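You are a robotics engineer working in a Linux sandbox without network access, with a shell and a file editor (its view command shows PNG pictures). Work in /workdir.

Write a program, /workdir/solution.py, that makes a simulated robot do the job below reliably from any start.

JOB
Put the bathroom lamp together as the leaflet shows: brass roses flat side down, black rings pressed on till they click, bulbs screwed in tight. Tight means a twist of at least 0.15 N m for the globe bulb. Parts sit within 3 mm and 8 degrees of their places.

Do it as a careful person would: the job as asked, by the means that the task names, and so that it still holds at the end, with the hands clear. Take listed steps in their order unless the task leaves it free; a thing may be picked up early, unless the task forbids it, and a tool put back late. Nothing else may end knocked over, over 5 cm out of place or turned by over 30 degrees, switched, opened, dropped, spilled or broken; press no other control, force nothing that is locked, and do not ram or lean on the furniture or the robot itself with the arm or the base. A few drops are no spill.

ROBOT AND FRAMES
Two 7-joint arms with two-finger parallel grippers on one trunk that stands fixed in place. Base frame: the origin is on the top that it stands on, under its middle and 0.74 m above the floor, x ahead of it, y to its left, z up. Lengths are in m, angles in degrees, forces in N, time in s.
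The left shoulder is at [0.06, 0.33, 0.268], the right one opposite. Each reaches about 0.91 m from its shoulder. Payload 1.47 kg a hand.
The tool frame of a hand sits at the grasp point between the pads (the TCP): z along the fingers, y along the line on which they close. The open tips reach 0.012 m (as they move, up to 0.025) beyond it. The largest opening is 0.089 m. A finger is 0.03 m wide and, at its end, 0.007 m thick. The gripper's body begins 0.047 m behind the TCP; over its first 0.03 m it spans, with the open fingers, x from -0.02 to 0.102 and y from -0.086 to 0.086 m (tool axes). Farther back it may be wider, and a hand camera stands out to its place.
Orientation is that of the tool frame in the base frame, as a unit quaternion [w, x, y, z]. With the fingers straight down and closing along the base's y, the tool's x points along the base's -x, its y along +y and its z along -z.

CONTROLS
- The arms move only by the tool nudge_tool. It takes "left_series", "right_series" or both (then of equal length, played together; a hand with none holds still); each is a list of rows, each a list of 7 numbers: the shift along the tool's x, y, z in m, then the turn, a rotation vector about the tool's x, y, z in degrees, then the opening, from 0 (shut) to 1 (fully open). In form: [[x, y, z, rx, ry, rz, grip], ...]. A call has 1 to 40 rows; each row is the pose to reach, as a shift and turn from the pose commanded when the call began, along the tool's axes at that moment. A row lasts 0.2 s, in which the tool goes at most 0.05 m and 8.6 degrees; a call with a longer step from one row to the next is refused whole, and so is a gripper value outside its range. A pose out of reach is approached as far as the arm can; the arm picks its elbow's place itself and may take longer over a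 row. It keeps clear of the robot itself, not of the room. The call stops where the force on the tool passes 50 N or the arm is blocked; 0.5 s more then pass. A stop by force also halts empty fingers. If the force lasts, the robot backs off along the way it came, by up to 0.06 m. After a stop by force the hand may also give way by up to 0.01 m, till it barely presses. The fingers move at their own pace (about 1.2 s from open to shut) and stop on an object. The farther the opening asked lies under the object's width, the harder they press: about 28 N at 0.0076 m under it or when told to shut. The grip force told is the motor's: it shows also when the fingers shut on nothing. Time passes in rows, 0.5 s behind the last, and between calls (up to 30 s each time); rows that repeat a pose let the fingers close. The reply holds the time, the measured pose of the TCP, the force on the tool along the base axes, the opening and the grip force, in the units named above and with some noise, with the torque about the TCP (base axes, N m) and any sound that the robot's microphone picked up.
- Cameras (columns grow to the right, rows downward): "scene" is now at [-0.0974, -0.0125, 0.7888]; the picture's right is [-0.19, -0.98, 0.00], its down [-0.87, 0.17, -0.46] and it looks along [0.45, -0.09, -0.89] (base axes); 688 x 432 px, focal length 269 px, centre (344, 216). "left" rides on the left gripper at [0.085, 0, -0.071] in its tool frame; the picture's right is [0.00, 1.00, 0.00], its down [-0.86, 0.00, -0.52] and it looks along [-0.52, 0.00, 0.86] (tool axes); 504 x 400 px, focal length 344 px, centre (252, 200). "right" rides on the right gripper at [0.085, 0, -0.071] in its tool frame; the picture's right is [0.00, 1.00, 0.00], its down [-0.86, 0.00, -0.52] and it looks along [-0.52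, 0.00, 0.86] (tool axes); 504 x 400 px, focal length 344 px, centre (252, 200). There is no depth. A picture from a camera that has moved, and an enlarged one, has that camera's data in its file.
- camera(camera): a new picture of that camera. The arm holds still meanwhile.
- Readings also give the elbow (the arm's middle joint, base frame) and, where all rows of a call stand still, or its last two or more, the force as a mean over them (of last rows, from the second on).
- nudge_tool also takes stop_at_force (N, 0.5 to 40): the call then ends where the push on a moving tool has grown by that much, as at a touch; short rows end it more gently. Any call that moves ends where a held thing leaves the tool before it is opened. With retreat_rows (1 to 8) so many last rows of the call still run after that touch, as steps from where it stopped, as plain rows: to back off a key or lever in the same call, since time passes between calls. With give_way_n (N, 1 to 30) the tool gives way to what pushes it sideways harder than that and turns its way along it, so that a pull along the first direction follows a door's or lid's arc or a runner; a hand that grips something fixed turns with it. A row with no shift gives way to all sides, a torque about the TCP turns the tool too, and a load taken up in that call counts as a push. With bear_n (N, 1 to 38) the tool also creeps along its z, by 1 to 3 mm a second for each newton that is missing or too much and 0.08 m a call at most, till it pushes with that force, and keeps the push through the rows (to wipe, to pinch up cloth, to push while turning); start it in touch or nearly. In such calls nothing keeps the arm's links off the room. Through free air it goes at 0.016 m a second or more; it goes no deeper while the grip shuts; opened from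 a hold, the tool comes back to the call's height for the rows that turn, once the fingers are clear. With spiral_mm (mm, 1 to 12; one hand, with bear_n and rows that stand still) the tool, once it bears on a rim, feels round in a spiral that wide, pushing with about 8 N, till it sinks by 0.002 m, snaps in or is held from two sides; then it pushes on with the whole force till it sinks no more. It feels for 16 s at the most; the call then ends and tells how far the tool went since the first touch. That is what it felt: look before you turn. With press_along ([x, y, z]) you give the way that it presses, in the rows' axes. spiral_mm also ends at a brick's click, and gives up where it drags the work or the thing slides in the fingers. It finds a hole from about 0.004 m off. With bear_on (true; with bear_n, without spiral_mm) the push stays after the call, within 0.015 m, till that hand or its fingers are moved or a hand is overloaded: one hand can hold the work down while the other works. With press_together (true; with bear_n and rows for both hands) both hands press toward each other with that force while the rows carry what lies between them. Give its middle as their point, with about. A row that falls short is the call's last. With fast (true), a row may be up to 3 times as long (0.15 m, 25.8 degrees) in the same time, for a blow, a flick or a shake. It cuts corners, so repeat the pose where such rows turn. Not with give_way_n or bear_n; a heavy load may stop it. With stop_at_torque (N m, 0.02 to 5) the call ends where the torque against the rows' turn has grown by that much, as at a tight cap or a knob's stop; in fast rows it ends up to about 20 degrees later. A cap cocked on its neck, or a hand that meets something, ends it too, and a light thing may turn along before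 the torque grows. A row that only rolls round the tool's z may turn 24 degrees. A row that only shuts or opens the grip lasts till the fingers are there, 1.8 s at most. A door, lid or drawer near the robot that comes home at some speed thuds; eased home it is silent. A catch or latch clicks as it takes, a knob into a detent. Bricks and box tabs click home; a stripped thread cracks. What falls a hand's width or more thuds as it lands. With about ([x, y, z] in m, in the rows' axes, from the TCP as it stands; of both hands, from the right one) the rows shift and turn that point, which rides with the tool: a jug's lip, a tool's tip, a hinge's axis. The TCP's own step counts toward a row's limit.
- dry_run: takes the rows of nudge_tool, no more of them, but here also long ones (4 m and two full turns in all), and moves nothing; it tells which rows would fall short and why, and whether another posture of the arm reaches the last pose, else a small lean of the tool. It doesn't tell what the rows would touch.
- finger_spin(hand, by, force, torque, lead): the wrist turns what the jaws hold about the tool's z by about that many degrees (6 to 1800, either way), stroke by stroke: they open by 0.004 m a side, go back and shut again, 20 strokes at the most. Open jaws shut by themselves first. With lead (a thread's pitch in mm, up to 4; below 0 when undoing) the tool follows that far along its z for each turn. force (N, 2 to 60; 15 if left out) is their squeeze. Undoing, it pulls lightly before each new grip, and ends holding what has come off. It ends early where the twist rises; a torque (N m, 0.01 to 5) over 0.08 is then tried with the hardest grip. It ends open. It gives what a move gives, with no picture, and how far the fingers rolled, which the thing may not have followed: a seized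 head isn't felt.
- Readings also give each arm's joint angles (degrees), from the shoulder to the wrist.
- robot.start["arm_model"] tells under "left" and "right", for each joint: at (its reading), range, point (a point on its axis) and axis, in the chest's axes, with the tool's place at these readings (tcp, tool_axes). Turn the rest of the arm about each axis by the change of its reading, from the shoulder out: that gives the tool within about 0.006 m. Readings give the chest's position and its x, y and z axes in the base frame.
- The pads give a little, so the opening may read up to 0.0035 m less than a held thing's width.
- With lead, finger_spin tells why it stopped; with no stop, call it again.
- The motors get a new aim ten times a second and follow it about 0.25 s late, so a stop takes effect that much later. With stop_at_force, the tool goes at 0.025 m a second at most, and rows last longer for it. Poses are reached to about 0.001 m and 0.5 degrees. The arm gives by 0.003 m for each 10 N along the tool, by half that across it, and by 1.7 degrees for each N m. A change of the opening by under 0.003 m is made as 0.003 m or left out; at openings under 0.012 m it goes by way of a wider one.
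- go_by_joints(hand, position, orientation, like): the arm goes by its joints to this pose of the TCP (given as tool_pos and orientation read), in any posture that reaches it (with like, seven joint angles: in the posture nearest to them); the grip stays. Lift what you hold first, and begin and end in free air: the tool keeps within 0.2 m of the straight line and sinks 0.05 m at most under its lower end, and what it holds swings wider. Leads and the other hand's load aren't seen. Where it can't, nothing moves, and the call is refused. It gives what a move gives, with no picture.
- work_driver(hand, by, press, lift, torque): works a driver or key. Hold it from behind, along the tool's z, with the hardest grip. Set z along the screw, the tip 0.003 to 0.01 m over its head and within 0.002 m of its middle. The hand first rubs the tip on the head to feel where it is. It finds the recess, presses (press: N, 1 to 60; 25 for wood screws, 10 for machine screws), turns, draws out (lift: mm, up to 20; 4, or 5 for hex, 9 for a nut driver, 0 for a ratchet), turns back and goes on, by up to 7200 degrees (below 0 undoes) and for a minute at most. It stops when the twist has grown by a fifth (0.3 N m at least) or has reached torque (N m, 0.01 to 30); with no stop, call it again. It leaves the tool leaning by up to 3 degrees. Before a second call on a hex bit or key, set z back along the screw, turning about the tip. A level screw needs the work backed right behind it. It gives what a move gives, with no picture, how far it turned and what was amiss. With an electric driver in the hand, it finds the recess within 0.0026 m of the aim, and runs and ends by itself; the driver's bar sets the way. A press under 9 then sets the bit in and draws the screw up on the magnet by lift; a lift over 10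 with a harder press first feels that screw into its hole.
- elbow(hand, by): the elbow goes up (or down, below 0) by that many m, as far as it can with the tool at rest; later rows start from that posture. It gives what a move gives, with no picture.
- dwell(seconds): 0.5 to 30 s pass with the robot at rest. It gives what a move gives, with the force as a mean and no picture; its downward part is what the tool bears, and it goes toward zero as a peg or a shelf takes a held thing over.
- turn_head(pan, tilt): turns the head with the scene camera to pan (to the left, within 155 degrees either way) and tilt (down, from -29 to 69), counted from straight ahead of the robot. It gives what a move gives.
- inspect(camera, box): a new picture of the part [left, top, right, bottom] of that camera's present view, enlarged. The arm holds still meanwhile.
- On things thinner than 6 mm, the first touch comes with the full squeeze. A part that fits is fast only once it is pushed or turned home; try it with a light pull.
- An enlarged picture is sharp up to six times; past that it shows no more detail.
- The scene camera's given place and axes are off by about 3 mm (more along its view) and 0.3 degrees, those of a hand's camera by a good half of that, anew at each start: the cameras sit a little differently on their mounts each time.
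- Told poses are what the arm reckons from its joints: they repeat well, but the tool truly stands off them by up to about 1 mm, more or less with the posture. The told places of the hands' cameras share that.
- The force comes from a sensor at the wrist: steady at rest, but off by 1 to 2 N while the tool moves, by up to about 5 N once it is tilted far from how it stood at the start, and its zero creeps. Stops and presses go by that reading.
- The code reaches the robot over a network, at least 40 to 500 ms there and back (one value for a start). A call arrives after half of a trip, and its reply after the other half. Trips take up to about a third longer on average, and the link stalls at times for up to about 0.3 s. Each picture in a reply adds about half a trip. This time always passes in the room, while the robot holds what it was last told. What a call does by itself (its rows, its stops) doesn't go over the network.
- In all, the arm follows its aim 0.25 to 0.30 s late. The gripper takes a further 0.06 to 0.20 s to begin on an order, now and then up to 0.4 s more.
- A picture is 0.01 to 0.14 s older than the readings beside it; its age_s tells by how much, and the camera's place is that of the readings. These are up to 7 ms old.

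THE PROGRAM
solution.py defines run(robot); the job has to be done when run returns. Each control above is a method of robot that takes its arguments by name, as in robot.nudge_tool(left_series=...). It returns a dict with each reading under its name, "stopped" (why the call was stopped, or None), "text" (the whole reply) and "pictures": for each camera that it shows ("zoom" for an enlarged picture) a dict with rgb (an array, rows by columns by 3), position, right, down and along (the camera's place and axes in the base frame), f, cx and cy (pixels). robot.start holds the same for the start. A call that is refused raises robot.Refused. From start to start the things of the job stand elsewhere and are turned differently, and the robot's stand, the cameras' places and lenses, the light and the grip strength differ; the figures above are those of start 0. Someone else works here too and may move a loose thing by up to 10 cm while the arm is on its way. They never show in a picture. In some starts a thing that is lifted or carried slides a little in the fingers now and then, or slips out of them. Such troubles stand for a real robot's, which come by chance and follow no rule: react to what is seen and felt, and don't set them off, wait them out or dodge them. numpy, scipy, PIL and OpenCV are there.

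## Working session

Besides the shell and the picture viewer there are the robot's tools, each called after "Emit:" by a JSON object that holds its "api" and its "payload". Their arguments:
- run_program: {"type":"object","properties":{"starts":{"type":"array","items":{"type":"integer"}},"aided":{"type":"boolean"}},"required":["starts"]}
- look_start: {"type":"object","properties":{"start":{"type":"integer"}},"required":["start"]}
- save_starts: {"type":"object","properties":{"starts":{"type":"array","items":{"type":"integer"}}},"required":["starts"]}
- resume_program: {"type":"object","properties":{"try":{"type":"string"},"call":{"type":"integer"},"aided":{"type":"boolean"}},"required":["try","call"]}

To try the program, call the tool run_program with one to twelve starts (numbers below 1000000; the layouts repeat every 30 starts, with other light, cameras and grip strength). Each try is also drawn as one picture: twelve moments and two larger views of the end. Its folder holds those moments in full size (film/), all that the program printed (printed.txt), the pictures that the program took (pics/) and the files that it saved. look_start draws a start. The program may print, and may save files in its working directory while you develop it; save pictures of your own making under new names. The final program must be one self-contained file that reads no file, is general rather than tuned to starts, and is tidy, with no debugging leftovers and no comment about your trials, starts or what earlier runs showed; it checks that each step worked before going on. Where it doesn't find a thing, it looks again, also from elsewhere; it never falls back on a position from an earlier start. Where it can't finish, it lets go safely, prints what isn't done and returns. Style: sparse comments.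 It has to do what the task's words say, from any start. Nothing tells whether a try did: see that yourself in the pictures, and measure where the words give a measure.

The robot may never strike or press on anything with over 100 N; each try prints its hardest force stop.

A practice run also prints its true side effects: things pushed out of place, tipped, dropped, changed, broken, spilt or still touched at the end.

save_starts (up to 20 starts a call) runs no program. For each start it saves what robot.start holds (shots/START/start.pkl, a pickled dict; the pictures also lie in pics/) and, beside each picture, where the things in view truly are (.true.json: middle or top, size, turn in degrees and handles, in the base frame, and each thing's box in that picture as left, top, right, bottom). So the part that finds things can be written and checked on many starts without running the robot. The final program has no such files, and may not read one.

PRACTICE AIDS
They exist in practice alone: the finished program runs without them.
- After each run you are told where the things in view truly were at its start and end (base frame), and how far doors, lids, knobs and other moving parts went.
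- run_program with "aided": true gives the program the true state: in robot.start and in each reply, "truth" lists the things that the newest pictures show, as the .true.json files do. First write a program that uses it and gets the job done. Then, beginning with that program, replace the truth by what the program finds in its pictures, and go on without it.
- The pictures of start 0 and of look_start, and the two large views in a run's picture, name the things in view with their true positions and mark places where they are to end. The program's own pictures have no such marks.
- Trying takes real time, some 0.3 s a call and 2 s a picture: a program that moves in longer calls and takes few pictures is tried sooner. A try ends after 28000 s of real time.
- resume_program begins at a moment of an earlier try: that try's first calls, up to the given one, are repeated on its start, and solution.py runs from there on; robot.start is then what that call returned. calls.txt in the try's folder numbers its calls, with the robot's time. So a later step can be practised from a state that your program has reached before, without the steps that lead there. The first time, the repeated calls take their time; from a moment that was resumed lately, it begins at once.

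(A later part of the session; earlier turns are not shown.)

```bash
cd /workdir; df -h . | tail -1; cat > dev/p_head.py <<'E'
"""Assembles the bathroom lamp: roses, sleeves, locking rings, then bulbs.

Everything is located with the hand cameras, by fitting the round edges of the parts.
"""
from dataclasses import dataclass

import cv2
import numpy as np
from scipy.spatial.transform import Rotation

UP = np.array([0.0, 0.0, 1.0])
FULL_OPENING = 0.0888
CAMERA_MOUNT = np.array([0.085, 0.0, -0.071])
E
cat > dev/p_arm.py <<'E'


def turn_about(axis, degrees):
    return Rotation.from_euler(axis, degrees, degrees=True).as_matrix()


def tip_reach(width):
    """How far the fingertips reach past the TCP at this opening."""
    side = 0.0355 - (FULL_OPENING - width) / 2
    return np.sqrt(0.055 ** 2 - side ** 2) - 0.030


@dataclass
class Pose:
    """A TCP place with the fingers down, leaning about the closing axis (positive: camera up)."""
    pos: np.ndarray
    yaw: float
    lean: float = 0.0

    @property
    def rot(self):
        return turn_about("z", self.yaw) @ turn_about("y", self.lean) @ np.diag([-1.0, 1.0, -1.0])

    def shifted(self, by):
        return Pose(self.pos + by, self.yaw, self.lean)

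    def at_height(self, z):
        return self.shifted((z - self.pos[2]) * UP)

    def towards(self, other, part):
        return Pose(self.pos + part * (other.pos - self.pos), self.yaw + part * (other.yaw - self.yaw),
                    self.lean + part * (other.lean - self.lean))


class Arm:
    def __init__(self, robot, name):
        self.robot, self.name = robot, name
        self.side = 1 if name == "left" else -1
        self.shoulder = np.array([0.06, 0.33 * self.side])
        self.mount_error = np.zeros(3)
        self.reply = robot.start
        self.opening = FULL_OPENING
        self.pose = Pose(np.zeros(3), 0.0)
        self.resync()

    def read(self, what):
        return np.array(self.reply[f"{self.name}_{what}"], float)

    def measured(self):
        w, x, y, z = self.read("orientation")
        return self.read("tool_pos"), Rotation.from_quat([x, y, z, w]).as_matrix()

    def resync(self):
        pos, self.rot = self.measured()
        yaw = np.degrees(np.arctan2(-self.rot[0, 1], self.rot[1, 1]))
        yaw += 360 * round((self.pose.yaw - yaw) / 360)
        self.pose = Pose(pos, yaw, np.degrees(np.arctan2(self.rot[2, 0], -self.rot[2, 2])))

    def bearing(self, place):
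        """The direction (degrees) and distance of a place from the shoulder."""
        dx, dy = place[:2] - self.shoulder
        return np.degrees(np.arctan2(dy, dx)), np.hypot(dx, dy)

    def row(self, pose):
        shift = self.rot.T @ (pose.pos - self.pose.pos)
        turn = Rotation.from_matrix(self.rot.T @ pose.rot).as_rotvec(degrees=True)
        return [float(v) for v in (*shift, *turn, np.clip(self.opening / FULL_OPENING, 0, 1))]

    def steps(self, path, step, turn=8.0):
        poses, last = [], self.pose
        for goal in path:
            angle = np.hypot(goal.yaw - last.yaw, goal.lean - last.lean)
            count = int(np.ceil(max(np.linalg.norm(goal.pos - last.pos) / step, angle / turn, 1)))
            poses += [last.towards(goal, k / count) for k in range(1, count + 1)]
            last = goal
        return poses

    def move(self, *path, step=0.04, hold=0, **options):
        """Follows the path; tells whether its end was reached without a stop."""
        poses = self.steps(path, step) + [path[-1]] * hold
        while poses:
            count = 1
            while count < min(len(poses), 40) and abs(poses[count].yaw - self.pose.yaw) < 150:
                count += 1
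            batch, poses = poses[:count], poses[count:]
            self.reply = self.robot.nudge_tool(**{f"{self.name}_series": [self.row(p) for p in batch]}, **options)
            if not self.arrived(batch[-1]):
                return False
        return True

    def arrived(self, goal):
        self.pose, self.rot = goal, goal.rot
        pos, rot = self.measured()
        give = 0.0005 * np.linalg.norm(self.read("ft_force"))
        miss = np.linalg.norm(pos - goal.pos) - give
        twist = np.degrees(Rotation.from_matrix(rot.T @ goal.rot).magnitude())
        if self.reply["stopped"] or miss > 0.0025 or twist > 1.5:
            self.resync()
        return not self.reply["stopped"] and miss < 0.008 and twist < 4

    def can_follow(self, *path):
        rows = [self.row(p) for p in self.steps(path, 1.0, 60.0)]
        return "every row is in reach" in self.robot.dry_run(**{f"{self.name}_series": rows})["text"]

    def grip(self, opening):
        self.opening = opening
        return self.move(self.pose)

    def swing_to(self, pose):
        """Goes there by the joints, in the plain elbow-up posture."""
        bearing, _ = self.bearing(pose.pos)
        like = [-self.side * bearing, -35, 0, 130, 0, 80, self.side * (pose.yaw - bearing) - 180]
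        x, y, z, w = Rotation.from_matrix(pose.rot).as_quat()
        self.reply = self.robot.go_by_joints(hand=self.name, position=[float(v) for v in pose.pos],
                                             orientation=[float(v) for v in (w, x, y, z)],
                                             like=[float(v) for v in like])
        return self.arrived(pose)
E
cat > dev/harness.py <<'E'

# ---- dev harness
import pickle, time
LOG=[]
def dev_save(arm, tag, pic, **kw):
    n=len(LOG)
    cv2.imwrite(f'd{n:03d}_{tag}.png', pic['rgb'][...,::-1])
    pos,rot=arm.measured()
    LOG.append(dict(file=f'd{n:03d}_{tag}.png',tag=tag,arm=arm.name,pos=pos,rot=rot,width=float(arm.read('width')),truth=arm.reply.get('truth'),pic={k:v for k,v in pic.items() if k!='rgb'},**kw))
    pickle.dump(LOG,open('log.pkl','wb'))
E
cat > dev/e8.py <<'E'
def things(r,name): return [t for t in r['truth'] if t['name']==name]
def snap(a,tag,**kw):
    a.reply=a.robot.camera(camera=a.name); pic=a.reply['pictures'][a.name]; dev_save(a,tag,pic,**kw); return pic
def zoom(a,pic,X,half,tag,**kw):
    d=np.array(X)-pic['position']; z=d@pic['along']
    u=pic['cx']+pic['f']*(d@pic['right'])/z; v=pic['cy']+pic['f']*(d@pic['down'])/z
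    h=pic['f']*half/z
    a.reply=a.robot.inspect(camera=a.name,box=[int(max(0,u-1.26*h)),int(max(0,v-h)),int(min(504,u+1.26*h)),int(min(400,v+h))])
    dev_save(a,tag,a.reply['pictures']['zoom'],**kw)
def over(xy,h,yaw,lean=20):
    p=Pose(np.zeros(3),yaw,lean); return p.shifted(np.array([*xy,h])-p.rot@CAMERA_MOUNT)
def run(robot):
    t0=time.time()
    L,R=Arm(robot,'left'),Arm(robot,'right')
    for a in (L,R):
        p=a.pose.pos.copy(); p[2]=0.36; p[0]=min(p[0],0.40)
        print(a.move(Pose(p,0.0)), a.read('joint angles'))
    for a in (L,R):
        print(a.swing_to(over((0.32,0.30*a.side),0.45,90*a.side)), a.read('joint angles'), a.reply['clock'])
        snap(a,'survey')
    print(L.move(over((0.29,0.0),0.45,0),hold=1), L.read('joint angles')); snap(L,'survey')
    bar=things(L.reply,'lamp bar')[0]; S=np.array([*bar['centre'][:2],0.07])
    for a,name in ((L,'fluted sleeve'),(R,'locking ring')):
        p=Pose(np.zeros(3),60*a.side); p=p.shifted(S-p.rot@[0.055,0,0.07])
        print(a.move(p.at_height(0.25),p,hold=1)); pic=snap(a,'socket',X=S); zoom(a,pic,S,0.022,'socketz',X=S)
        t=sorted(things(a.reply,name),key=lambda t:t['centre'][0])[1]; X=np.array([*t['centre'][:2],t['foot_top_z'][1]])
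        az,_=a.bearing(X)
        p=Pose(X+0.08*UP,az+60*a.side)
        print(a.move(a.pose.at_height(0.18),p.at_height(0.18),p,hold=1)); pic=snap(a,'cal',X=X); zoom(a,pic,X,0.028,'calz',X=X)
        p=Pose(p.pos,p.yaw+180*a.side)
        print(a.move(p,hold=1),a.read('joint angles')); pic=snap(a,'cal',X=X); zoom(a,pic,X,0.028,'calz',X=X)
        print(a.move(Pose(np.array([0.27,0.54*a.side,0.3]),110*a.side)),a.read('joint angles'))
    print('real',time.time()-t0)
E
cat dev/p_head.py dev/p_arm.py dev/harness.py dev/e8.py > solution.py
```

```text
/dev/vda        252G  1.6G   80G   2% /
```

Emit:
{"api": "run_program", "payload": {"starts": [0,3,6,7,8,12,16,18,22,29,9,13], "aided": true}}

```text
start 0: the program crashed; ended at 5 s after 4 calls; force stops 0; side effects: none; picture: runs/011_start0/film.png
truly, at the start (base frame, m): lamp bar middle [0.268, -0.031, 0.035], turned 86.0 degrees; lamp rose middle [0.187, 0.274, 0.012], turned -89.0 degrees; fluted sleeve middle [0.185, 0.359, 0.018], turned -89.0 degrees; lamp rose middle [0.275, 0.276, 0.012], turned -89.0 degrees; fluted sleeve middle [0.273, 0.361, 0.018], turned -89.0 degrees; lamp rose middle [0.363, 0.278, 0.012], turned -89.0 degrees; fluted sleeve middle [0.361, 0.363, 0.018], turned -89.0 degrees; locking ring middle [0.187, -0.321, 0.01], turned -86.0 degrees; globe bulb middle [0.193, -0.406, 0.045], turned -86.0 degrees; locking ring middle [0.275, -0.315, 0.01], turned -86.0 degrees; globe bulb middle [0.281, -0.4, 0.045], turned -86.0 degrees; locking ring middle [0.362, -0.309, 0.01], turned -86.0 degrees; globe bulb middle [0.368, -0.394, 0.045], turned -86.0 degrees; bathroom lamp leaflet middle [0.492, -0.012, 0.133], turned -89.0 degrees; blue bulb tray middle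 [0.278, -0.36, 0.011], turned -86.0 degrees; blue sleeve tray middle [0.274, 0.316, 0.006], turned -89.0 degrees
truly, at the end (base frame, m): lamp bar middle [0.268, -0.031, 0.035], turned 86.0 degrees; lamp rose middle [0.187, 0.274, 0.012], turned -89.0 degrees; fluted sleeve middle [0.185, 0.359, 0.018], turned -89.0 degrees; lamp rose middle [0.275, 0.276, 0.012], turned -89.0 degrees; fluted sleeve middle [0.273, 0.361, 0.018], turned -89.0 degrees; lamp rose middle [0.363, 0.278, 0.012], turned -89.0 degrees; fluted sleeve middle [0.361, 0.363, 0.018], turned -89.0 degrees; locking ring middle [0.187, -0.321, 0.01], turned -86.0 degrees; globe bulb middle [0.193, -0.406, 0.045], turned -86.0 degrees; locking ring middle [0.275, -0.315, 0.01], turned -86.0 degrees; globe bulb middle [0.281, -0.4, 0.045], turned -86.0 degrees; locking ring middle [0.362, -0.309, 0.01], turned -86.0 degrees; globe bulb middle [0.368, -0.394, 0.045], turned -86.0 degrees; blue sleeve tray middle [0.274, 0.316, 0.006], turned -89.0 degrees; blue bulb tray middle [0.278, -0.36, 0.011], turned -86.0 degrees; bathroom lamp leaflet middle [0.492, -0.012, 0.133], turned -89.0 degrees
True [  43.2  -16.7   -6.2  112.3   -1.8   84.1 -142.6]
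True [  72.4  -44.7  -43.7  118.5  -29.4   95.9 -145.2]
True [  -4.4  -39.2  -12.7  130.5   11.5   93.  -103.9] 4.9
Traceback (most recent call last):
  File "solution.py", line 160, in run
    snap(a,'survey')
    ~~~~^^^^^^^^^^^^
  File "solution.py", line 143, in snap
    a.reply=a.robot.camera(camera=a.name); pic=a.reply['pictures'][a.name]; dev_save(a,tag,pic,**kw); return pic
                                                                            ~~~~~~~~^^^^^^^^^^^^^^^^
  File "solution.py", line 138, in dev_save
    pos,rot=arm.measured()
            ~~~~~~~~~~~~^^
  File "solution.py", line 63, in measured
    w, x, y, z = self.read("orientation")
                 ~~~~~~~~~^^^^^^^^^^^^^^^
  File "solution.py", line 60, in read
    return np.array(self.reply[f"{self.name}_{what}"], float)
                    ~~~~~~~~~~^^^^^^^^^^^^^^^^^^^^^^^
KeyError: 'left_orientation'

start 3: the program crashed; ended at 5 s after 4 calls; force stops 0; side effects: none; picture: runs/011_start3/film.png
truly, at the start (base frame, m): lamp bar middle [0.283, -0.133, 0.035], turned 65.0 degrees; lamp rose middle [0.192, 0.165, 0.012], turned -84.0 degrees; fluted sleeve middle [0.183, 0.25, 0.018], turned -84.0 degrees; lamp rose middle [0.279, 0.174, 0.012], turned -84.0 degrees; fluted sleeve middle [0.271, 0.258, 0.018], turned -84.0 degrees; lamp rose middle [0.367, 0.182, 0.012], turned -84.0 degrees; fluted sleeve middle [0.359, 0.267, 0.018], turned -84.0 degrees; locking ring middle [0.188, -0.401, 0.01], turned -88.0 degrees; globe bulb middle [0.192, -0.485, 0.045], turned -88.0 degrees; locking ring middle [0.276, -0.397, 0.01], turned -88.0 degrees; globe bulb middle [0.28, -0.482, 0.045], turned -88.0 degrees; locking ring middle [0.364, -0.393, 0.01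], turned -88.0 degrees; globe bulb middle [0.367, -0.478, 0.045], turned -88.0 degrees; bathroom lamp leaflet middle [0.517, -0.12, 0.133], turned -90.0 degrees; blue bulb tray middle [0.278, -0.442, 0.011], turned -88.0 degrees; blue sleeve tray middle [0.275, 0.214, 0.006], turned -84.0 degrees
truly, at the end (base frame, m): lamp bar middle [0.283, -0.133, 0.035], turned 65.0 degrees; lamp rose middle [0.192, 0.165, 0.012], turned -84.0 degrees; fluted sleeve middle [0.183, 0.25, 0.018], turned -84.0 degrees; lamp rose middle [0.279, 0.174, 0.012], turned -84.0 degrees; fluted sleeve middle [0.271, 0.258, 0.018], turned -84.0 degrees; lamp rose middle [0.367, 0.182, 0.012], turned -84.0 degrees; fluted sleeve middle [0.359, 0.267, 0.018], turned -84.0 degrees; locking ring middle [0.188, -0.401, 0.01], turned -88.0 degrees; globe bulb middle [0.192, -0.485, 0.045], turned -88.0 degrees; locking ring middle [0.276, -0.397, 0.01], turned -88.0 degrees; globe bulb middle [0.28, -0.482, 0.045], turned -88.0 degrees; locking ring middle [0.364, -0.393, 0.01], turned -88.0 degrees; globe bulb middle [0.367, -0.478, 0.045], turned -88.0 degrees; bathroom lamp leaflet middle [0.517, -0.12, 0.133], turned -90.0 degrees; blue sleeve tray middle [0.275, 0.214, 0.006], turned -84.0 degrees; blue bulb tray middle [0.278, -0.442, 0.011], turned -88.0 degrees
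True [  29.5   -4.5   11.5  100.2    0.9   84.3 -139.2]
True [  72.3  -52.6  -37.4  124.2  -29.4  100.3 -138.5]
True [  -4.3  -39.2  -12.6  130.5   11.4   92.9 -103.6] 4.2
Traceback (most recent call last):
  File "solution.py", line 160, in run
    snap(a,'survey')
    ~~~~^^^^^^^^^^^^
  File "solution.py", line 143, in snap
    a.reply=a.robot.camera(camera=a.name); pic=a.reply['pictures'][a.name]; dev_save(a,tag,pic,**kw); return pic
                                                                            ~~~~~~~~^^^^^^^^^^^^^^^^
  File "solution.py", line 138, in dev_save
    pos,rot=arm.measured()
            ~~~~~~~~~~~~^^
  File "solution.py", line 63, in measured
    w, x, y, z = self.read("orientation")
                 ~~~~~~~~~^^^^^^^^^^^^^^^
  File "solution.py", line 60, in read
    return np.array(self.reply[f"{self.name}_{what}"], float)
                    ~~~~~~~~~~^^^^^^^^^^^^^^^^^^^^^^^
KeyError: 'left_orientation'

start 6: the program crashed; ended at 5 s after 4 calls; force stops 0; side effects: none; picture: runs/011_start6/film.png
truly, at the start (base frame, m): lamp bar middle [0.31, -0.091, 0.035], turned -98.0 degrees; lamp rose middle [0.182, 0.15, 0.012], turned -90.0 degrees; fluted sleeve middle [0.182, 0.235, 0.018], turned -90.0 degrees; lamp rose middle [0.27, 0.15, 0.012], turned -90.0 degrees; fluted sleeve middle [0.27, 0.235, 0.018], turned -90.0 degrees; lamp rose middle [0.358, 0.15, 0.012], turned -90.0 degrees; fluted sleeve middle [0.358, 0.235, 0.018], turned -90.0 degrees; locking ring middle [0.214, -0.418, 0.01], turned -86.0 degrees; globe bulb middle [0.219, -0.502, 0.045], turned -86.0 degrees; locking ring middle [0.302, -0.412, 0.01], turned -86.0 degrees; globe bulb middle [0.307, -0.497, 0.045], turned -86.0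 degrees; locking ring middle [0.389, -0.407, 0.01], turned -86.0 degrees; globe bulb middle [0.395, -0.491, 0.045], turned -86.0 degrees; bathroom lamp leaflet middle [0.517, -0.12, 0.133], turned -90.0 degrees; blue sleeve tray middle [0.27, 0.19, 0.006], turned -90.0 degrees; blue bulb tray middle [0.304, -0.457, 0.011], turned -86.0 degrees
truly, at the end (base frame, m): lamp bar middle [0.31, -0.091, 0.035], turned -98.0 degrees; lamp rose middle [0.182, 0.15, 0.012], turned -90.0 degrees; fluted sleeve middle [0.182, 0.235, 0.018], turned -90.0 degrees; lamp rose middle [0.27, 0.15, 0.012], turned -90.0 degrees; fluted sleeve middle [0.27, 0.235, 0.018], turned -90.0 degrees; lamp rose middle [0.358, 0.15, 0.012], turned -90.0 degrees; fluted sleeve middle [0.358, 0.235, 0.018], turned -90.0 degrees; locking ring middle [0.214, -0.418, 0.01], turned -86.0 degrees; globe bulb middle [0.219, -0.502, 0.045], turned -86.0 degrees; locking ring middle [0.302, -0.412, 0.01], turned -86.0 degrees; globe bulb middle [0.307, -0.497, 0.045], turned -86.0 degrees; locking ring middle [0.389, -0.407, 0.01], turned -86.0 degrees; globe bulb middle [0.395, -0.491, 0.045], turned -86.0 degrees; blue sleeve tray middle [0.27, 0.19, 0.006], turned -90.0 degrees
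True [  25.5   -3.7   16.1   99.3    1.    84.1 -138.6]
True [-78.  -14.9  -1.6 110.9  -0.4  84.  100.4]
True [  -3.4  -39.5  -13.2  130.6   11.    92.8 -103.1] 4.4
Traceback (most recent call last):
  File "solution.py", line 160, in run
    snap(a,'survey')
    ~~~~^^^^^^^^^^^^
  File "solution.py", line 143, in snap
    a.reply=a.robot.camera(camera=a.name); pic=a.reply['pictures'][a.name]; dev_save(a,tag,pic,**kw); return pic
                                                                            ~~~~~~~~^^^^^^^^^^^^^^^^
  File "solution.py", line 138, in dev_save
    pos,rot=arm.measured()
            ~~~~~~~~~~~~^^
  File "solution.py", line 63, in measured
    w, x, y, z = self.read("orientation")
                 ~~~~~~~~~^^^^^^^^^^^^^^^
  File "solution.py", line 60, in read
    return np.array(self.reply[f"{self.name}_{what}"], float)
                    ~~~~~~~~~~^^^^^^^^^^^^^^^^^^^^^^^
KeyError: 'left_orientation'

start 7: the program crashed; ended at 8 s after 4 calls; force stops 0; side effects: none; picture: runs/011_start7/film.png
truly, at the start (base frame, m): lamp bar middle [0.379, 0.093, 0.035], turned 57.0 degrees; lamp rose middle [0.291, 0.389, 0.012], turned -93.0 degrees; fluted sleeve middle [0.296, 0.474, 0.018], turned -93.0 degrees; lamp rose middle [0.378, 0.384, 0.012], turned -93.0 degrees; fluted sleeve middle [0.383, 0.469, 0.018], turned -93.0 degrees; lamp rose middle [0.466, 0.379, 0.012], turned -93.0 degrees; fluted sleeve middle [0.471, 0.464, 0.018], turned -93.0 degrees; locking ring middle [0.302, -0.2, 0.01], turned -94.0 degrees; globe bulb middle [0.296, -0.284, 0.045], turned -94.0 degrees; locking ring middle [0.39, -0.206, 0.01], turned -94.0 degrees; globe bulb middle [0.383, -0.291, 0.045], turned -94.0 degrees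; locking ring middle [0.477, -0.212, 0.01], turned -94.0 degrees; globe bulb middle [0.471, -0.297, 0.045], turned -94.0 degrees; blue bulb tray middle [0.386, -0.251, 0.011], turned -94.0 degrees; blue sleeve tray middle [0.381, 0.424, 0.006], turned -93.0 degrees; bathroom lamp leaflet middle [0.617, 0.08, 0.133], turned -90.0 degrees
truly, at the end (base frame, m): lamp bar middle [0.379, 0.093, 0.035], turned 57.0 degrees; lamp rose middle [0.291, 0.389, 0.012], turned -93.0 degrees; fluted sleeve middle [0.296, 0.474, 0.018], turned -93.0 degrees; lamp rose middle [0.378, 0.384, 0.012], turned -93.0 degrees; fluted sleeve middle [0.383, 0.469, 0.018], turned -93.0 degrees; lamp rose middle [0.466, 0.379, 0.012], turned -93.0 degrees; fluted sleeve middle [0.471, 0.464, 0.018], turned -93.0 degrees; locking ring middle [0.302, -0.2, 0.01], turned -94.0 degrees; globe bulb middle [0.296, -0.284, 0.045], turned -94.0 degrees; locking ring middle [0.39, -0.206, 0.01], turned -94.0 degrees; globe bulb middle [0.383, -0.291, 0.045], turned -94.0 degrees; locking ring middle [0.477, -0.212, 0.01], turned -94.0 degrees; globe bulb middle [0.471, -0.297, 0.045], turned -94.0 degrees; blue sleeve tray middle [0.381, 0.424, 0.006], turned -93.0 degrees; blue bulb tray middle [0.386, -0.251, 0.011], turned -94.0 degrees; bathroom lamp leaflet middle [0.617, 0.08, 0.133], turned -90.0 degrees
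True [-80.3 -16.2  21.1 110.7   5.8  84.4 119.5]
True [  48.5  -15.5  -10.1  111.1   -2.7   84.1 -141.1]
True [  -3.7  -39.4  -12.9  130.7   11.4   92.7 -103.4] 7.3
Traceback (most recent call last):
  File "solution.py", line 160, in run
    snap(a,'survey')
    ~~~~^^^^^^^^^^^^
  File "solution.py", line 143, in snap
    a.reply=a.robot.camera(camera=a.name); pic=a.reply['pictures'][a.name]; dev_save(a,tag,pic,**kw); return pic
                                                                            ~~~~~~~~^^^^^^^^^^^^^^^^
  File "solution.py", line 138, in dev_save
    pos,rot=arm.measured()
            ~~~~~~~~~~~~^^
  File "solution.py", line 63, in measured
    w, x, y, z = self.read("orientation")
                 ~~~~~~~~~^^^^^^^^^^^^^^^
  File "solution.py", line 60, in read
    return np.array(self.reply[f"{self.name}_{what}"], float)
                    ~~~~~~~~~~^^^^^^^^^^^^^^^^^^^^^^^
KeyError: 'left_orientation'

start 8: the program crashed; ended at 5 s after 4 calls; force stops 0; side effects: none; picture: runs/011_start8/film.png
truly, at the start (base frame, m): lamp bar middle [0.348, -0.003, 0.035], turned 33.0 degrees; lamp rose middle [0.3, 0.257, 0.012], turned -89.0 degrees; fluted sleeve middle [0.298, 0.342, 0.018], turned -89.0 degrees; lamp rose middle [0.388, 0.259, 0.012], turned -89.0 degrees; fluted sleeve middle [0.386, 0.344, 0.018], turned -89.0 degrees; lamp rose middle [0.476, 0.261, 0.012], turned -89.0 degrees; fluted sleeve middle [0.474, 0.346, 0.018], turned -89.0 degrees; locking ring middle [0.293, -0.301, 0.01], turned -89.0 degrees; globe bulb middle [0.294, -0.386, 0.045], turned -89.0 degrees; locking ring middle [0.381, -0.3, 0.01], turned -89.0 degrees; globe bulb middle [0.382, -0.385, 0.045], turned -89.0 degrees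; locking ring middle [0.469, -0.299, 0.01], turned -89.0 degrees; globe bulb middle [0.47, -0.384, 0.045], turned -89.0 degrees; bathroom lamp leaflet middle [0.617, -0.02, 0.133], turned -90.0 degrees; blue sleeve tray middle [0.387, 0.299, 0.006], turned -89.0 degrees; blue bulb tray middle [0.382, -0.345, 0.011], turned -89.0 degrees
truly, at the end (base frame, m): lamp bar middle [0.348, -0.003, 0.035], turned 33.0 degrees; lamp rose middle [0.3, 0.257, 0.012], turned -89.0 degrees; fluted sleeve middle [0.298, 0.342, 0.018], turned -89.0 degrees; lamp rose middle [0.388, 0.259, 0.012], turned -89.0 degrees; fluted sleeve middle [0.386, 0.344, 0.018], turned -89.0 degrees; lamp rose middle [0.476, 0.261, 0.012], turned -89.0 degrees; fluted sleeve middle [0.474, 0.346, 0.018], turned -89.0 degrees; locking ring middle [0.293, -0.301, 0.01], turned -89.0 degrees; globe bulb middle [0.294, -0.386, 0.045], turned -89.0 degrees; locking ring middle [0.381, -0.3, 0.01], turned -89.0 degrees; globe bulb middle [0.382, -0.385, 0.045], turned -89.0 degrees; locking ring middle [0.469, -0.299, 0.01], turned -89.0 degrees; globe bulb middle [0.47, -0.384, 0.045], turned -89.0 degrees; blue sleeve tray middle [0.387, 0.299, 0.006], turned -89.0 degrees; bathroom lamp leaflet middle [0.617, -0.02, 0.133], turned -90.0 degrees; blue bulb tray middle [0.382, -0.345, 0.011], turned -89.0 degrees
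True [  38.7  -22.1  -13.2  116.4   -4.9   85.1 -153.1]
True [  80.1  -28.3  -41.1  114.1  -18.2   87.9 -136.7]
True [  -4.3  -39.3  -12.7  130.7   11.5   92.9 -103.8] 4.5
Traceback (most recent call last):
  File "solution.py", line 160, in run
    snap(a,'survey')
    ~~~~^^^^^^^^^^^^
  File "solution.py", line 143, in snap
    a.reply=a.robot.camera(camera=a.name); pic=a.reply['pictures'][a.name]; dev_save(a,tag,pic,**kw); return pic
                                                                            ~~~~~~~~^^^^^^^^^^^^^^^^
  File "solution.py", line 138, in dev_save
    pos,rot=arm.measured()
            ~~~~~~~~~~~~^^
  File "solution.py", line 63, in measured
    w, x, y, z = self.read("orientation")
                 ~~~~~~~~~^^^^^^^^^^^^^^^
  File "solution.py", line 60, in read
    return np.array(self.reply[f"{self.name}_{what}"], float)
                    ~~~~~~~~~~^^^^^^^^^^^^^^^^^^^^^^^
KeyError: 'left_orientation'

start 12: the program crashed; ended at 5 s after 4 calls; force stops 0; side effects: none; picture: runs/011_start12/film.png
truly, at the start (base frame, m): lamp bar middle [0.349, 0.116, 0.035], turned 144.0 degrees; lamp rose middle [0.285, 0.396, 0.012], turned -99.0 degrees; fluted sleeve middle [0.298, 0.48, 0.018], turned -99.0 degrees; lamp rose middle [0.372, 0.382, 0.012], turned -99.0 degrees; fluted sleeve middle [0.385, 0.467, 0.018], turned -99.0 degrees; lamp rose middle [0.459, 0.369, 0.012], turned -99.0 degrees; fluted sleeve middle [0.472, 0.454, 0.018], turned -99.0 degrees; locking ring middle [0.282, -0.185, 0.01], turned -90.0 degrees; globe bulb middle [0.282, -0.27, 0.045], turned -90.0 degrees; locking ring middle [0.37, -0.185, 0.01], turned -90.0 degrees; globe bulb middle [0.37, -0.27, 0.045], turned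 -90.0 degrees; locking ring middle [0.458, -0.185, 0.01], turned -90.0 degrees; globe bulb middle [0.458, -0.27, 0.045], turned -90.0 degrees; bathroom lamp leaflet middle [0.617, 0.08, 0.133], turned -90.0 degrees; blue bulb tray middle [0.37, -0.23, 0.011], turned -90.0 degrees; blue sleeve tray middle [0.378, 0.422, 0.006], turned -99.0 degrees
truly, at the end (base frame, m): lamp bar middle [0.349, 0.116, 0.035], turned 144.0 degrees; lamp rose middle [0.285, 0.396, 0.012], turned -99.0 degrees; fluted sleeve middle [0.298, 0.48, 0.018], turned -99.0 degrees; lamp rose middle [0.372, 0.382, 0.012], turned -99.0 degrees; fluted sleeve middle [0.385, 0.467, 0.018], turned -99.0 degrees; lamp rose middle [0.459, 0.369, 0.012], turned -99.0 degrees; fluted sleeve middle [0.472, 0.454, 0.018], turned -99.0 degrees; locking ring middle [0.282, -0.185, 0.01], turned -90.0 degrees; globe bulb middle [0.282, -0.27, 0.045], turned -90.0 degrees; locking ring middle [0.37, -0.185, 0.01], turned -90.0 degrees; globe bulb middle [0.37, -0.27, 0.045], turned -90.0 degrees; locking ring middle [0.458, -0.185, 0.01], turned -90.0 degrees; globe bulb middle [0.458, -0.27, 0.045], turned -90.0 degrees; blue sleeve tray middle [0.378, 0.422, 0.006], turned -99.0 degrees; bathroom lamp leaflet middle [0.617, 0.08, 0.133], turned -90.0 degrees; blue bulb tray middle [0.37, -0.23, 0.011], turned -90.0 degrees
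True [  65.5  -43.2  -26.7  126.6  -17.9   93.2 -135.5]
True [  28.2  -10.9    7.4  106.9    1.4   83.6 -144.8]
True [  -4.2  -39.2  -12.6  130.5   11.5   92.9 -103.6] 4.5
Traceback (most recent call last):
  File "solution.py", line 160, in run
    snap(a,'survey')
    ~~~~^^^^^^^^^^^^
  File "solution.py", line 143, in snap
    a.reply=a.robot.camera(camera=a.name); pic=a.reply['pictures'][a.name]; dev_save(a,tag,pic,**kw); return pic
                                                                            ~~~~~~~~^^^^^^^^^^^^^^^^
  File "solution.py", line 138, in dev_save
    pos,rot=arm.measured()
            ~~~~~~~~~~~~^^
  File "solution.py", line 63, in measured
    w, x, y, z = self.read("orientation")
                 ~~~~~~~~~^^^^^^^^^^^^^^^
  File "solution.py", line 60, in read
    return np.array(self.reply[f"{self.name}_{what}"], float)
                    ~~~~~~~~~~^^^^^^^^^^^^^^^^^^^^^^^
KeyError: 'left_orientation'

start 16: the program crashed; ended at 4 s after 4 calls; force stops 0; side effects: none; picture: runs/011_start16/film.png
truly, at the start (base frame, m): lamp bar middle [0.422, -0.043, 0.035], turned -83.0 degrees; lamp rose middle [0.297, 0.21, 0.012], turned -86.0 degrees; fluted sleeve middle [0.292, 0.295, 0.018], turned -86.0 degrees; lamp rose middle [0.385, 0.216, 0.012], turned -86.0 degrees; fluted sleeve middle [0.38, 0.301, 0.018], turned -86.0 degrees; lamp rose middle [0.473, 0.221, 0.012], turned -86.0 degrees; fluted sleeve middle [0.468, 0.306, 0.018], turned -86.0 degrees; locking ring middle [0.287, -0.38, 0.01], turned -81.0 degrees; globe bulb middle [0.301, -0.464, 0.045], turned -81.0 degrees; locking ring middle [0.373, -0.366, 0.01], turned -81.0 degrees; globe bulb middle [0.387, -0.45, 0.045], turned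 -81.0 degrees; locking ring middle [0.46, -0.352, 0.01], turned -81.0 degrees; globe bulb middle [0.474, -0.435, 0.045], turned -81.0 degrees; blue bulb tray middle [0.381, -0.41, 0.011], turned -81.0 degrees; bathroom lamp leaflet middle [0.617, -0.07, 0.133], turned -90.0 degrees; blue sleeve tray middle [0.383, 0.256, 0.006], turned -86.0 degrees
truly, at the end (base frame, m): lamp bar middle [0.422, -0.043, 0.035], turned -83.0 degrees; lamp rose middle [0.297, 0.21, 0.012], turned -86.0 degrees; fluted sleeve middle [0.292, 0.295, 0.018], turned -86.0 degrees; lamp rose middle [0.385, 0.216, 0.012], turned -86.0 degrees; fluted sleeve middle [0.38, 0.301, 0.018], turned -86.0 degrees; lamp rose middle [0.473, 0.221, 0.012], turned -86.0 degrees; fluted sleeve middle [0.468, 0.306, 0.018], turned -86.0 degrees; locking ring middle [0.287, -0.38, 0.01], turned -81.0 degrees; globe bulb middle [0.301, -0.464, 0.045], turned -81.0 degrees; locking ring middle [0.373, -0.366, 0.01], turned -81.0 degrees; globe bulb middle [0.387, -0.45, 0.045], turned -81.0 degrees; locking ring middle [0.46, -0.352, 0.01], turned -81.0 degrees; globe bulb middle [0.474, -0.435, 0.045], turned -81.0 degrees; blue sleeve tray middle [0.383, 0.256, 0.006], turned -86.0 degrees; blue bulb tray middle [0.381, -0.41, 0.011], turned -81.0 degrees; bathroom lamp leaflet middle [0.617, -0.07, 0.133], turned -90.0 degrees
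True [  61.1  -23.1  -22.1  116.    -8.5   85.6 -138.7]
True [  67.3  -36.1  -38.8  118.5  -21.8   91.1 -146.2]
True [  -4.3  -39.3  -12.6  130.6   11.6   92.9 -103.5] 4.0
Traceback (most recent call last):
  File "solution.py", line 160, in run
    snap(a,'survey')
    ~~~~^^^^^^^^^^^^
  File "solution.py", line 143, in snap
    a.reply=a.robot.camera(camera=a.name); pic=a.reply['pictures'][a.name]; dev_save(a,tag,pic,**kw); return pic
                                                                            ~~~~~~~~^^^^^^^^^^^^^^^^
  File "solution.py", line 138, in dev_save
    pos,rot=arm.measured()
            ~~~~~~~~~~~~^^
  File "solution.py", line 63, in measured
    w, x, y, z = self.read("orientation")
                 ~~~~~~~~~^^^^^^^^^^^^^^^
  File "solution.py", line 60, in read
    return np.array(self.reply[f"{self.name}_{what}"], float)
                    ~~~~~~~~~~^^^^^^^^^^^^^^^^^^^^^^^
KeyError: 'left_orientation'

start 18: the program crashed; ended at 5 s after 4 calls; force stops 0; side effects: none; picture: runs/011_start18/film.png
truly, at the start (base frame, m): lamp bar middle [0.248, 0.07, 0.035], turned -55.0 degrees; lamp rose middle [0.182, 0.35, 0.012], turned -90.0 degrees; fluted sleeve middle [0.182, 0.435, 0.018], turned -90.0 degrees; lamp rose middle [0.27, 0.35, 0.012], turned -90.0 degrees; fluted sleeve middle [0.27, 0.435, 0.018], turned -90.0 degrees; lamp rose middle [0.358, 0.35, 0.012], turned -90.0 degrees; fluted sleeve middle [0.358, 0.435, 0.018], turned -90.0 degrees; locking ring middle [0.185, -0.21, 0.01], turned -88.0 degrees; globe bulb middle [0.188, -0.294, 0.045], turned -88.0 degrees; locking ring middle [0.273, -0.206, 0.01], turned -88.0 degrees; globe bulb middle [0.276, -0.291, 0.045], turned -88.0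 degrees; locking ring middle [0.361, -0.203, 0.01], turned -88.0 degrees; globe bulb middle [0.364, -0.288, 0.045], turned -88.0 degrees; bathroom lamp leaflet middle [0.517, 0.08, 0.133], turned -90.0 degrees; blue sleeve tray middle [0.27, 0.39, 0.006], turned -90.0 degrees; blue bulb tray middle [0.275, -0.251, 0.011], turned -88.0 degrees
truly, at the end (base frame, m): lamp bar middle [0.248, 0.07, 0.035], turned -55.0 degrees; lamp rose middle [0.182, 0.35, 0.012], turned -90.0 degrees; fluted sleeve middle [0.182, 0.435, 0.018], turned -90.0 degrees; lamp rose middle [0.27, 0.35, 0.012], turned -90.0 degrees; fluted sleeve middle [0.27, 0.435, 0.018], turned -90.0 degrees; lamp rose middle [0.358, 0.35, 0.012], turned -90.0 degrees; fluted sleeve middle [0.358, 0.435, 0.018], turned -90.0 degrees; locking ring middle [0.185, -0.21, 0.01], turned -88.0 degrees; globe bulb middle [0.188, -0.294, 0.045], turned -88.0 degrees; locking ring middle [0.273, -0.206, 0.01], turned -88.0 degrees; globe bulb middle [0.276, -0.291, 0.045], turned -88.0 degrees; locking ring middle [0.361, -0.203, 0.01], turned -88.0 degrees; globe bulb middle [0.364, -0.288, 0.045], turned -88.0 degrees; bathroom lamp leaflet middle [0.517, 0.08, 0.133], turned -90.0 degrees; blue sleeve tray middle [0.27, 0.39, 0.006], turned -90.0 degrees; blue bulb tray middle [0.275, -0.251, 0.011], turned -88.0 degrees
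True [  61.8  -40.4  -24.5  126.   -15.6   91.7 -138. ]
True [  29.5   -6.7    9.6  102.5    1.1   84.1 -141. ]
True [  -4.2  -39.2  -12.8  130.6   11.7   92.9 -103.6] 4.5
Traceback (most recent call last):
  File "solution.py", line 160, in run
    snap(a,'survey')
    ~~~~^^^^^^^^^^^^
  File "solution.py", line 143, in snap
    a.reply=a.robot.camera(camera=a.name); pic=a.reply['pictures'][a.name]; dev_save(a,tag,pic,**kw); return pic
                                                                            ~~~~~~~~^^^^^^^^^^^^^^^^
  File "solution.py", line 138, in dev_save
    pos,rot=arm.measured()
            ~~~~~~~~~~~~^^
  File "solution.py", line 63, in measured
    w, x, y, z = self.read("orientation")
                 ~~~~~~~~~^^^^^^^^^^^^^^^
  File "solution.py", line 60, in read
    return np.array(self.reply[f"{self.name}_{what}"], float)
                    ~~~~~~~~~~^^^^^^^^^^^^^^^^^^^^^^^
KeyError: 'left_orientation'

start 22: the program crashed; ended at 4 s after 4 calls; force stops 0; side effects: none; picture: runs/011_start22/film.png
truly, at the start (base frame, m): lamp bar middle [0.243, 0.0, 0.035], turned -143.0 degrees; lamp rose middle [0.184, 0.29, 0.012], turned -97.0 degrees; fluted sleeve middle [0.194, 0.374, 0.018], turned -97.0 degrees; lamp rose middle [0.272, 0.28, 0.012], turned -97.0 degrees; fluted sleeve middle [0.281, 0.364, 0.018], turned -97.0 degrees; lamp rose middle [0.359, 0.269, 0.012], turned -97.0 degrees; fluted sleeve middle [0.369, 0.354, 0.018], turned -97.0 degrees; locking ring middle [0.212, -0.314, 0.01], turned -93.0 degrees; globe bulb middle [0.207, -0.399, 0.045], turned -93.0 degrees; locking ring middle [0.3, -0.318, 0.01], turned -93.0 degrees; globe bulb middle [0.295, -0.403, 0.045], turned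 -93.0 degrees; locking ring middle [0.388, -0.323, 0.01], turned -93.0 degrees; globe bulb middle [0.383, -0.408, 0.045], turned -93.0 degrees; bathroom lamp leaflet middle [0.517, -0.02, 0.133], turned -90.0 degrees; blue bulb tray middle [0.297, -0.363, 0.011], turned -93.0 degrees; blue sleeve tray middle [0.276, 0.319, 0.006], turned -97.0 degrees
truly, at the end (base frame, m): lamp bar middle [0.243, 0.0, 0.035], turned -143.0 degrees; lamp rose middle [0.184, 0.29, 0.012], turned -97.0 degrees; fluted sleeve middle [0.194, 0.374, 0.018], turned -97.0 degrees; lamp rose middle [0.272, 0.28, 0.012], turned -97.0 degrees; fluted sleeve middle [0.281, 0.364, 0.018], turned -97.0 degrees; lamp rose middle [0.359, 0.269, 0.012], turned -97.0 degrees; fluted sleeve middle [0.369, 0.354, 0.018], turned -97.0 degrees; locking ring middle [0.212, -0.314, 0.01], turned -93.0 degrees; globe bulb middle [0.207, -0.399, 0.045], turned -93.0 degrees; locking ring middle [0.3, -0.318, 0.01], turned -93.0 degrees; globe bulb middle [0.295, -0.403, 0.045], turned -93.0 degrees; locking ring middle [0.388, -0.323, 0.01], turned -93.0 degrees; globe bulb middle [0.383, -0.408, 0.045], turned -93.0 degrees; bathroom lamp leaflet middle [0.517, -0.02, 0.133], turned -90.0 degrees; blue sleeve tray middle [0.276, 0.319, 0.006], turned -97.0 degrees; blue bulb tray middle [0.297, -0.363, 0.011], turned -93.0 degrees
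True [  61.7  -27.6  -23.2  118.9  -10.6   86.8 -138.6]
True [  78.8  -32.9  -41.7  116.   -21.3   89.6 -137.9]
True [  -4.3  -39.4  -12.6  130.7   11.5   92.8 -103.3] 4.1
Traceback (most recent call last):
  File "solution.py", line 160, in run
    snap(a,'survey')
    ~~~~^^^^^^^^^^^^
  File "solution.py", line 143, in snap
    a.reply=a.robot.camera(camera=a.name); pic=a.reply['pictures'][a.name]; dev_save(a,tag,pic,**kw); return pic
                                                                            ~~~~~~~~^^^^^^^^^^^^^^^^
  File "solution.py", line 138, in dev_save
    pos,rot=arm.measured()
            ~~~~~~~~~~~~^^
  File "solution.py", line 63, in measured
    w, x, y, z = self.read("orientation")
                 ~~~~~~~~~^^^^^^^^^^^^^^^
  File "solution.py", line 60, in read
    return np.array(self.reply[f"{self.name}_{what}"], float)
                    ~~~~~~~~~~^^^^^^^^^^^^^^^^^^^^^^^
KeyError: 'left_orientation'

start 29: the program crashed; ended at 7 s after 4 calls; force stops 0; side effects: none; picture: runs/011_start29/film.png
truly, at the start (base frame, m): lamp bar middle [0.243, 0.138, 0.035], turned -152.0 degrees; lamp rose middle [0.199, 0.383, 0.012], turned -92.0 degrees; fluted sleeve middle [0.203, 0.468, 0.018], turned -92.0 degrees; lamp rose middle [0.287, 0.379, 0.012], turned -92.0 degrees; fluted sleeve middle [0.291, 0.464, 0.018], turned -92.0 degrees; lamp rose middle [0.375, 0.376, 0.012], turned -92.0 degrees; fluted sleeve middle [0.379, 0.461, 0.018], turned -92.0 degrees; locking ring middle [0.221, -0.216, 0.01], turned -91.0 degrees; globe bulb middle [0.22, -0.301, 0.045], turned -91.0 degrees; locking ring middle [0.309, -0.218, 0.01], turned -91.0 degrees; globe bulb middle [0.307, -0.303, 0.045], turned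 -91.0 degrees; locking ring middle [0.397, -0.22, 0.01], turned -91.0 degrees; globe bulb middle [0.395, -0.305, 0.045], turned -91.0 degrees; bathroom lamp leaflet middle [0.517, 0.08, 0.133], turned -90.0 degrees; blue bulb tray middle [0.308, -0.263, 0.011], turned -91.0 degrees
truly, at the end (base frame, m): lamp bar middle [0.243, 0.138, 0.035], turned -152.0 degrees; lamp rose middle [0.199, 0.383, 0.012], turned -92.0 degrees; fluted sleeve middle [0.203, 0.468, 0.018], turned -92.0 degrees; lamp rose middle [0.287, 0.379, 0.012], turned -92.0 degrees; fluted sleeve middle [0.291, 0.464, 0.018], turned -92.0 degrees; lamp rose middle [0.375, 0.376, 0.012], turned -92.0 degrees; fluted sleeve middle [0.379, 0.461, 0.018], turned -92.0 degrees; locking ring middle [0.221, -0.216, 0.01], turned -91.0 degrees; globe bulb middle [0.22, -0.301, 0.045], turned -91.0 degrees; locking ring middle [0.309, -0.218, 0.01], turned -91.0 degrees; globe bulb middle [0.307, -0.303, 0.045], turned -91.0 degrees; locking ring middle [0.397, -0.22, 0.01], turned -91.0 degrees; globe bulb middle [0.395, -0.305, 0.045], turned -91.0 degrees; bathroom lamp leaflet middle [0.517, 0.08, 0.133], turned -90.0 degrees; blue sleeve tray middle [0.289, 0.419, 0.006], turned -92.0 degrees; blue bulb tray middle [0.308, -0.263, 0.011], turned -91.0 degrees
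True [-75.6 -15.   -1.9 110.9  -0.5  84.  102.6]
True [  37.   -11.7    1.6  107.7    0.3   84.  -141.6]
True [  -3.9  -39.3  -12.8  130.7   11.4   92.7 -103.6] 7.0
Traceback (most recent call last):
  File "solution.py", line 160, in run
    snap(a,'survey')
    ~~~~^^^^^^^^^^^^
  File "solution.py", line 143, in snap
    a.reply=a.robot.camera(camera=a.name); pic=a.reply['pictures'][a.name]; dev_save(a,tag,pic,**kw); return pic
                                                                            ~~~~~~~~^^^^^^^^^^^^^^^^
  File "solution.py", line 138, in dev_save
    pos,rot=arm.measured()
            ~~~~~~~~~~~~^^
  File "solution.py", line 63, in measured
    w, x, y, z = self.read("orientation")
                 ~~~~~~~~~^^^^^^^^^^^^^^^
  File "solution.py", line 60, in read
    return np.array(self.reply[f"{self.name}_{what}"], float)
                    ~~~~~~~~~~^^^^^^^^^^^^^^^^^^^^^^^
KeyError: 'left_orientation'

start 9: the program crashed; ended at 6 s after 4 calls; force stops 0; side effects: none; picture: runs/011_start9/film.png
truly, at the start (base frame, m): lamp bar middle [0.253, 0.053, 0.035], turned -46.0 degrees; lamp rose middle [0.199, 0.339, 0.012], turned -93.0 degrees; fluted sleeve middle [0.203, 0.424, 0.018], turned -93.0 degrees; lamp rose middle [0.287, 0.335, 0.012], turned -93.0 degrees; fluted sleeve middle [0.291, 0.419, 0.018], turned -93.0 degrees; lamp rose middle [0.375, 0.33, 0.012], turned -93.0 degrees; fluted sleeve middle [0.379, 0.415, 0.018], turned -93.0 degrees; locking ring middle [0.219, -0.259, 0.01], turned -94.0 degrees; globe bulb middle [0.214, -0.344, 0.045], turned -94.0 degrees; locking ring middle [0.307, -0.265, 0.01], turned -94.0 degrees; globe bulb middle [0.302, -0.35, 0.045], turned -94.0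 degrees; locking ring middle [0.395, -0.27, 0.01], turned -94.0 degrees; globe bulb middle [0.39, -0.355, 0.045], turned -94.0 degrees; bathroom lamp leaflet middle [0.513, 0.028, 0.133], turned -91.0 degrees; blue sleeve tray middle [0.289, 0.374, 0.006], turned -93.0 degrees; blue bulb tray middle [0.304, -0.31, 0.011], turned -94.0 degrees
truly, at the end (base frame, m): lamp bar middle [0.253, 0.053, 0.035], turned -46.0 degrees; lamp rose middle [0.199, 0.339, 0.012], turned -93.0 degrees; fluted sleeve middle [0.203, 0.424, 0.018], turned -93.0 degrees; lamp rose middle [0.287, 0.335, 0.012], turned -93.0 degrees; fluted sleeve middle [0.291, 0.419, 0.018], turned -93.0 degrees; lamp rose middle [0.375, 0.33, 0.012], turned -93.0 degrees; fluted sleeve middle [0.379, 0.415, 0.018], turned -93.0 degrees; locking ring middle [0.219, -0.259, 0.01], turned -94.0 degrees; globe bulb middle [0.214, -0.344, 0.045], turned -94.0 degrees; locking ring middle [0.307, -0.265, 0.01], turned -94.0 degrees; globe bulb middle [0.302, -0.35, 0.045], turned -94.0 degrees; locking ring middle [0.395, -0.27, 0.01], turned -94.0 degrees; globe bulb middle [0.39, -0.355, 0.045], turned -94.0 degrees; bathroom lamp leaflet middle [0.513, 0.028, 0.133], turned -91.0 degrees; blue sleeve tray middle [0.289, 0.374, 0.006], turned -93.0 degrees; blue bulb tray middle [0.304, -0.31, 0.011], turned -94.0 degrees
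True [  65.5  -38.7  -39.8  119.1  -23.8   92.  -148.5]
True [  48.4  -17.7  -10.8  113.    -3.4   84.4 -141.7]
True [  -4.3  -39.4  -12.5  130.7   11.4   92.7 -103.5] 5.0
Traceback (most recent call last):
  File "solution.py", line 160, in run
    snap(a,'survey')
    ~~~~^^^^^^^^^^^^
  File "solution.py", line 143, in snap
    a.reply=a.robot.camera(camera=a.name); pic=a.reply['pictures'][a.name]; dev_save(a,tag,pic,**kw); return pic
                                                                            ~~~~~~~~^^^^^^^^^^^^^^^^
  File "solution.py", line 138, in dev_save
    pos,rot=arm.measured()
            ~~~~~~~~~~~~^^
  File "solution.py", line 63, in measured
    w, x, y, z = self.read("orientation")
                 ~~~~~~~~~^^^^^^^^^^^^^^^
  File "solution.py", line 60, in read
    return np.array(self.reply[f"{self.name}_{what}"], float)
                    ~~~~~~~~~~^^^^^^^^^^^^^^^^^^^^^^^
KeyError: 'left_orientation'

start 13: the program crashed; ended at 4 s after 4 calls; force stops 0; side effects: none; picture: runs/011_start13/film.png
truly, at the start (base frame, m): lamp bar middle [0.29, -0.01, 0.035], turned -74.0 degrees; lamp rose middle [0.197, 0.271, 0.012], turned -91.0 degrees; fluted sleeve middle [0.199, 0.356, 0.018], turned -91.0 degrees; lamp rose middle [0.285, 0.268, 0.012], turned -91.0 degrees; fluted sleeve middle [0.287, 0.353, 0.018], turned -91.0 degrees; lamp rose middle [0.373, 0.266, 0.012], turned -91.0 degrees; fluted sleeve middle [0.375, 0.351, 0.018], turned -91.0 degrees; locking ring middle [0.185, -0.299, 0.01], turned -94.0 degrees; globe bulb middle [0.178, -0.383, 0.045], turned -94.0 degrees; locking ring middle [0.272, -0.305, 0.01], turned -94.0 degrees; globe bulb middle [0.266, -0.39, 0.045], turned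 -94.0 degrees; locking ring middle [0.36, -0.312, 0.01], turned -94.0 degrees; globe bulb middle [0.354, -0.396, 0.045], turned -94.0 degrees; bathroom lamp leaflet middle [0.517, -0.02, 0.133], turned -90.0 degrees; blue bulb tray middle [0.269, -0.35, 0.011], turned -94.0 degrees; blue sleeve tray middle [0.286, 0.308, 0.006], turned -91.0 degrees
truly, at the end (base frame, m): lamp bar middle [0.29, -0.01, 0.035], turned -74.0 degrees; lamp rose middle [0.197, 0.271, 0.012], turned -91.0 degrees; fluted sleeve middle [0.199, 0.356, 0.018], turned -91.0 degrees; lamp rose middle [0.285, 0.268, 0.012], turned -91.0 degrees; fluted sleeve middle [0.287, 0.353, 0.018], turned -91.0 degrees; lamp rose middle [0.373, 0.266, 0.012], turned -91.0 degrees; fluted sleeve middle [0.375, 0.351, 0.018], turned -91.0 degrees; locking ring middle [0.185, -0.299, 0.01], turned -94.0 degrees; globe bulb middle [0.178, -0.383, 0.045], turned -94.0 degrees; locking ring middle [0.272, -0.305, 0.01], turned -94.0 degrees; globe bulb middle [0.266, -0.39, 0.045], turned -94.0 degrees; locking ring middle [0.36, -0.312, 0.01], turned -94.0 degrees; globe bulb middle [0.354, -0.396, 0.045], turned -94.0 degrees; blue sleeve tray middle [0.286, 0.308, 0.006], turned -91.0 degrees; bathroom lamp leaflet middle [0.517, -0.02, 0.133], turned -90.0 degrees; blue bulb tray middle [0.269, -0.35, 0.011], turned -94.0 degrees
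True [  43.6  -16.7   -6.6  112.3   -2.    84.3 -142.5]
True [  88.   -45.9  -46.8  116.7  -31.9   97.2 -133.1]
True [  -4.3  -39.3  -12.6  130.6   11.6   92.9 -103.7] 4.3
Traceback (most recent call last):
  File "solution.py", line 160, in run
    snap(a,'survey')
    ~~~~^^^^^^^^^^^^
  File "solution.py", line 143, in snap
    a.reply=a.robot.camera(camera=a.name); pic=a.reply['pictures'][a.name]; dev_save(a,tag,pic,**kw); return pic
                                                                            ~~~~~~~~^^^^^^^^^^^^^^^^
  File "solution.py", line 138, in dev_save
    pos,rot=arm.measured()
            ~~~~~~~~~~~~^^
  File "solution.py", line 63, in measured
    w, x, y, z = self.read("orientation")
                 ~~~~~~~~~^^^^^^^^^^^^^^^
  File "solution.py", line 60, in read
    return np.array(self.reply[f"{self.name}_{what}"], float)
                    ~~~~~~~~~~^^^^^^^^^^^^^^^^^^^^^^^
KeyError: 'left_orientation'
```

```bash
cd /workdir; rm -rf runs/011_*; python3 - <<'E'
s=open('dev/e8.py').read()
s=s.replace("a.reply=a.robot.camera(camera=a.name); pic=a.reply['pictures'][a.name]","r=a.robot.camera(camera=a.name); a.reply={**a.reply,**r}; pic=r['pictures'][a.name]")
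s=s.replace("a.reply=a.robot.inspect(camera=a.name,box=[int(max(0,u-1.26*h)),int(max(0,v-h)),int(min(504,u+1.26*h)),int(min(400,v+h))])","a.reply={**a.reply,**a.robot.inspect(camera=a.name,box=[int(max(0,u-1.26*h)),int(max(0,v-h)),int(min(504,u+1.26*h)),int(min(400,v+h))])}")
s=s.replace("def run(robot):","def run(robot):\n    import sys; sys.stdout=open('out.txt','w',buffering=1)")
open('dev/e8.py','w').write(s)
E
cat dev/p_head.py dev/p_arm.py dev/harness.py dev/e8.py > solution.py
```

```text
(no output)
```

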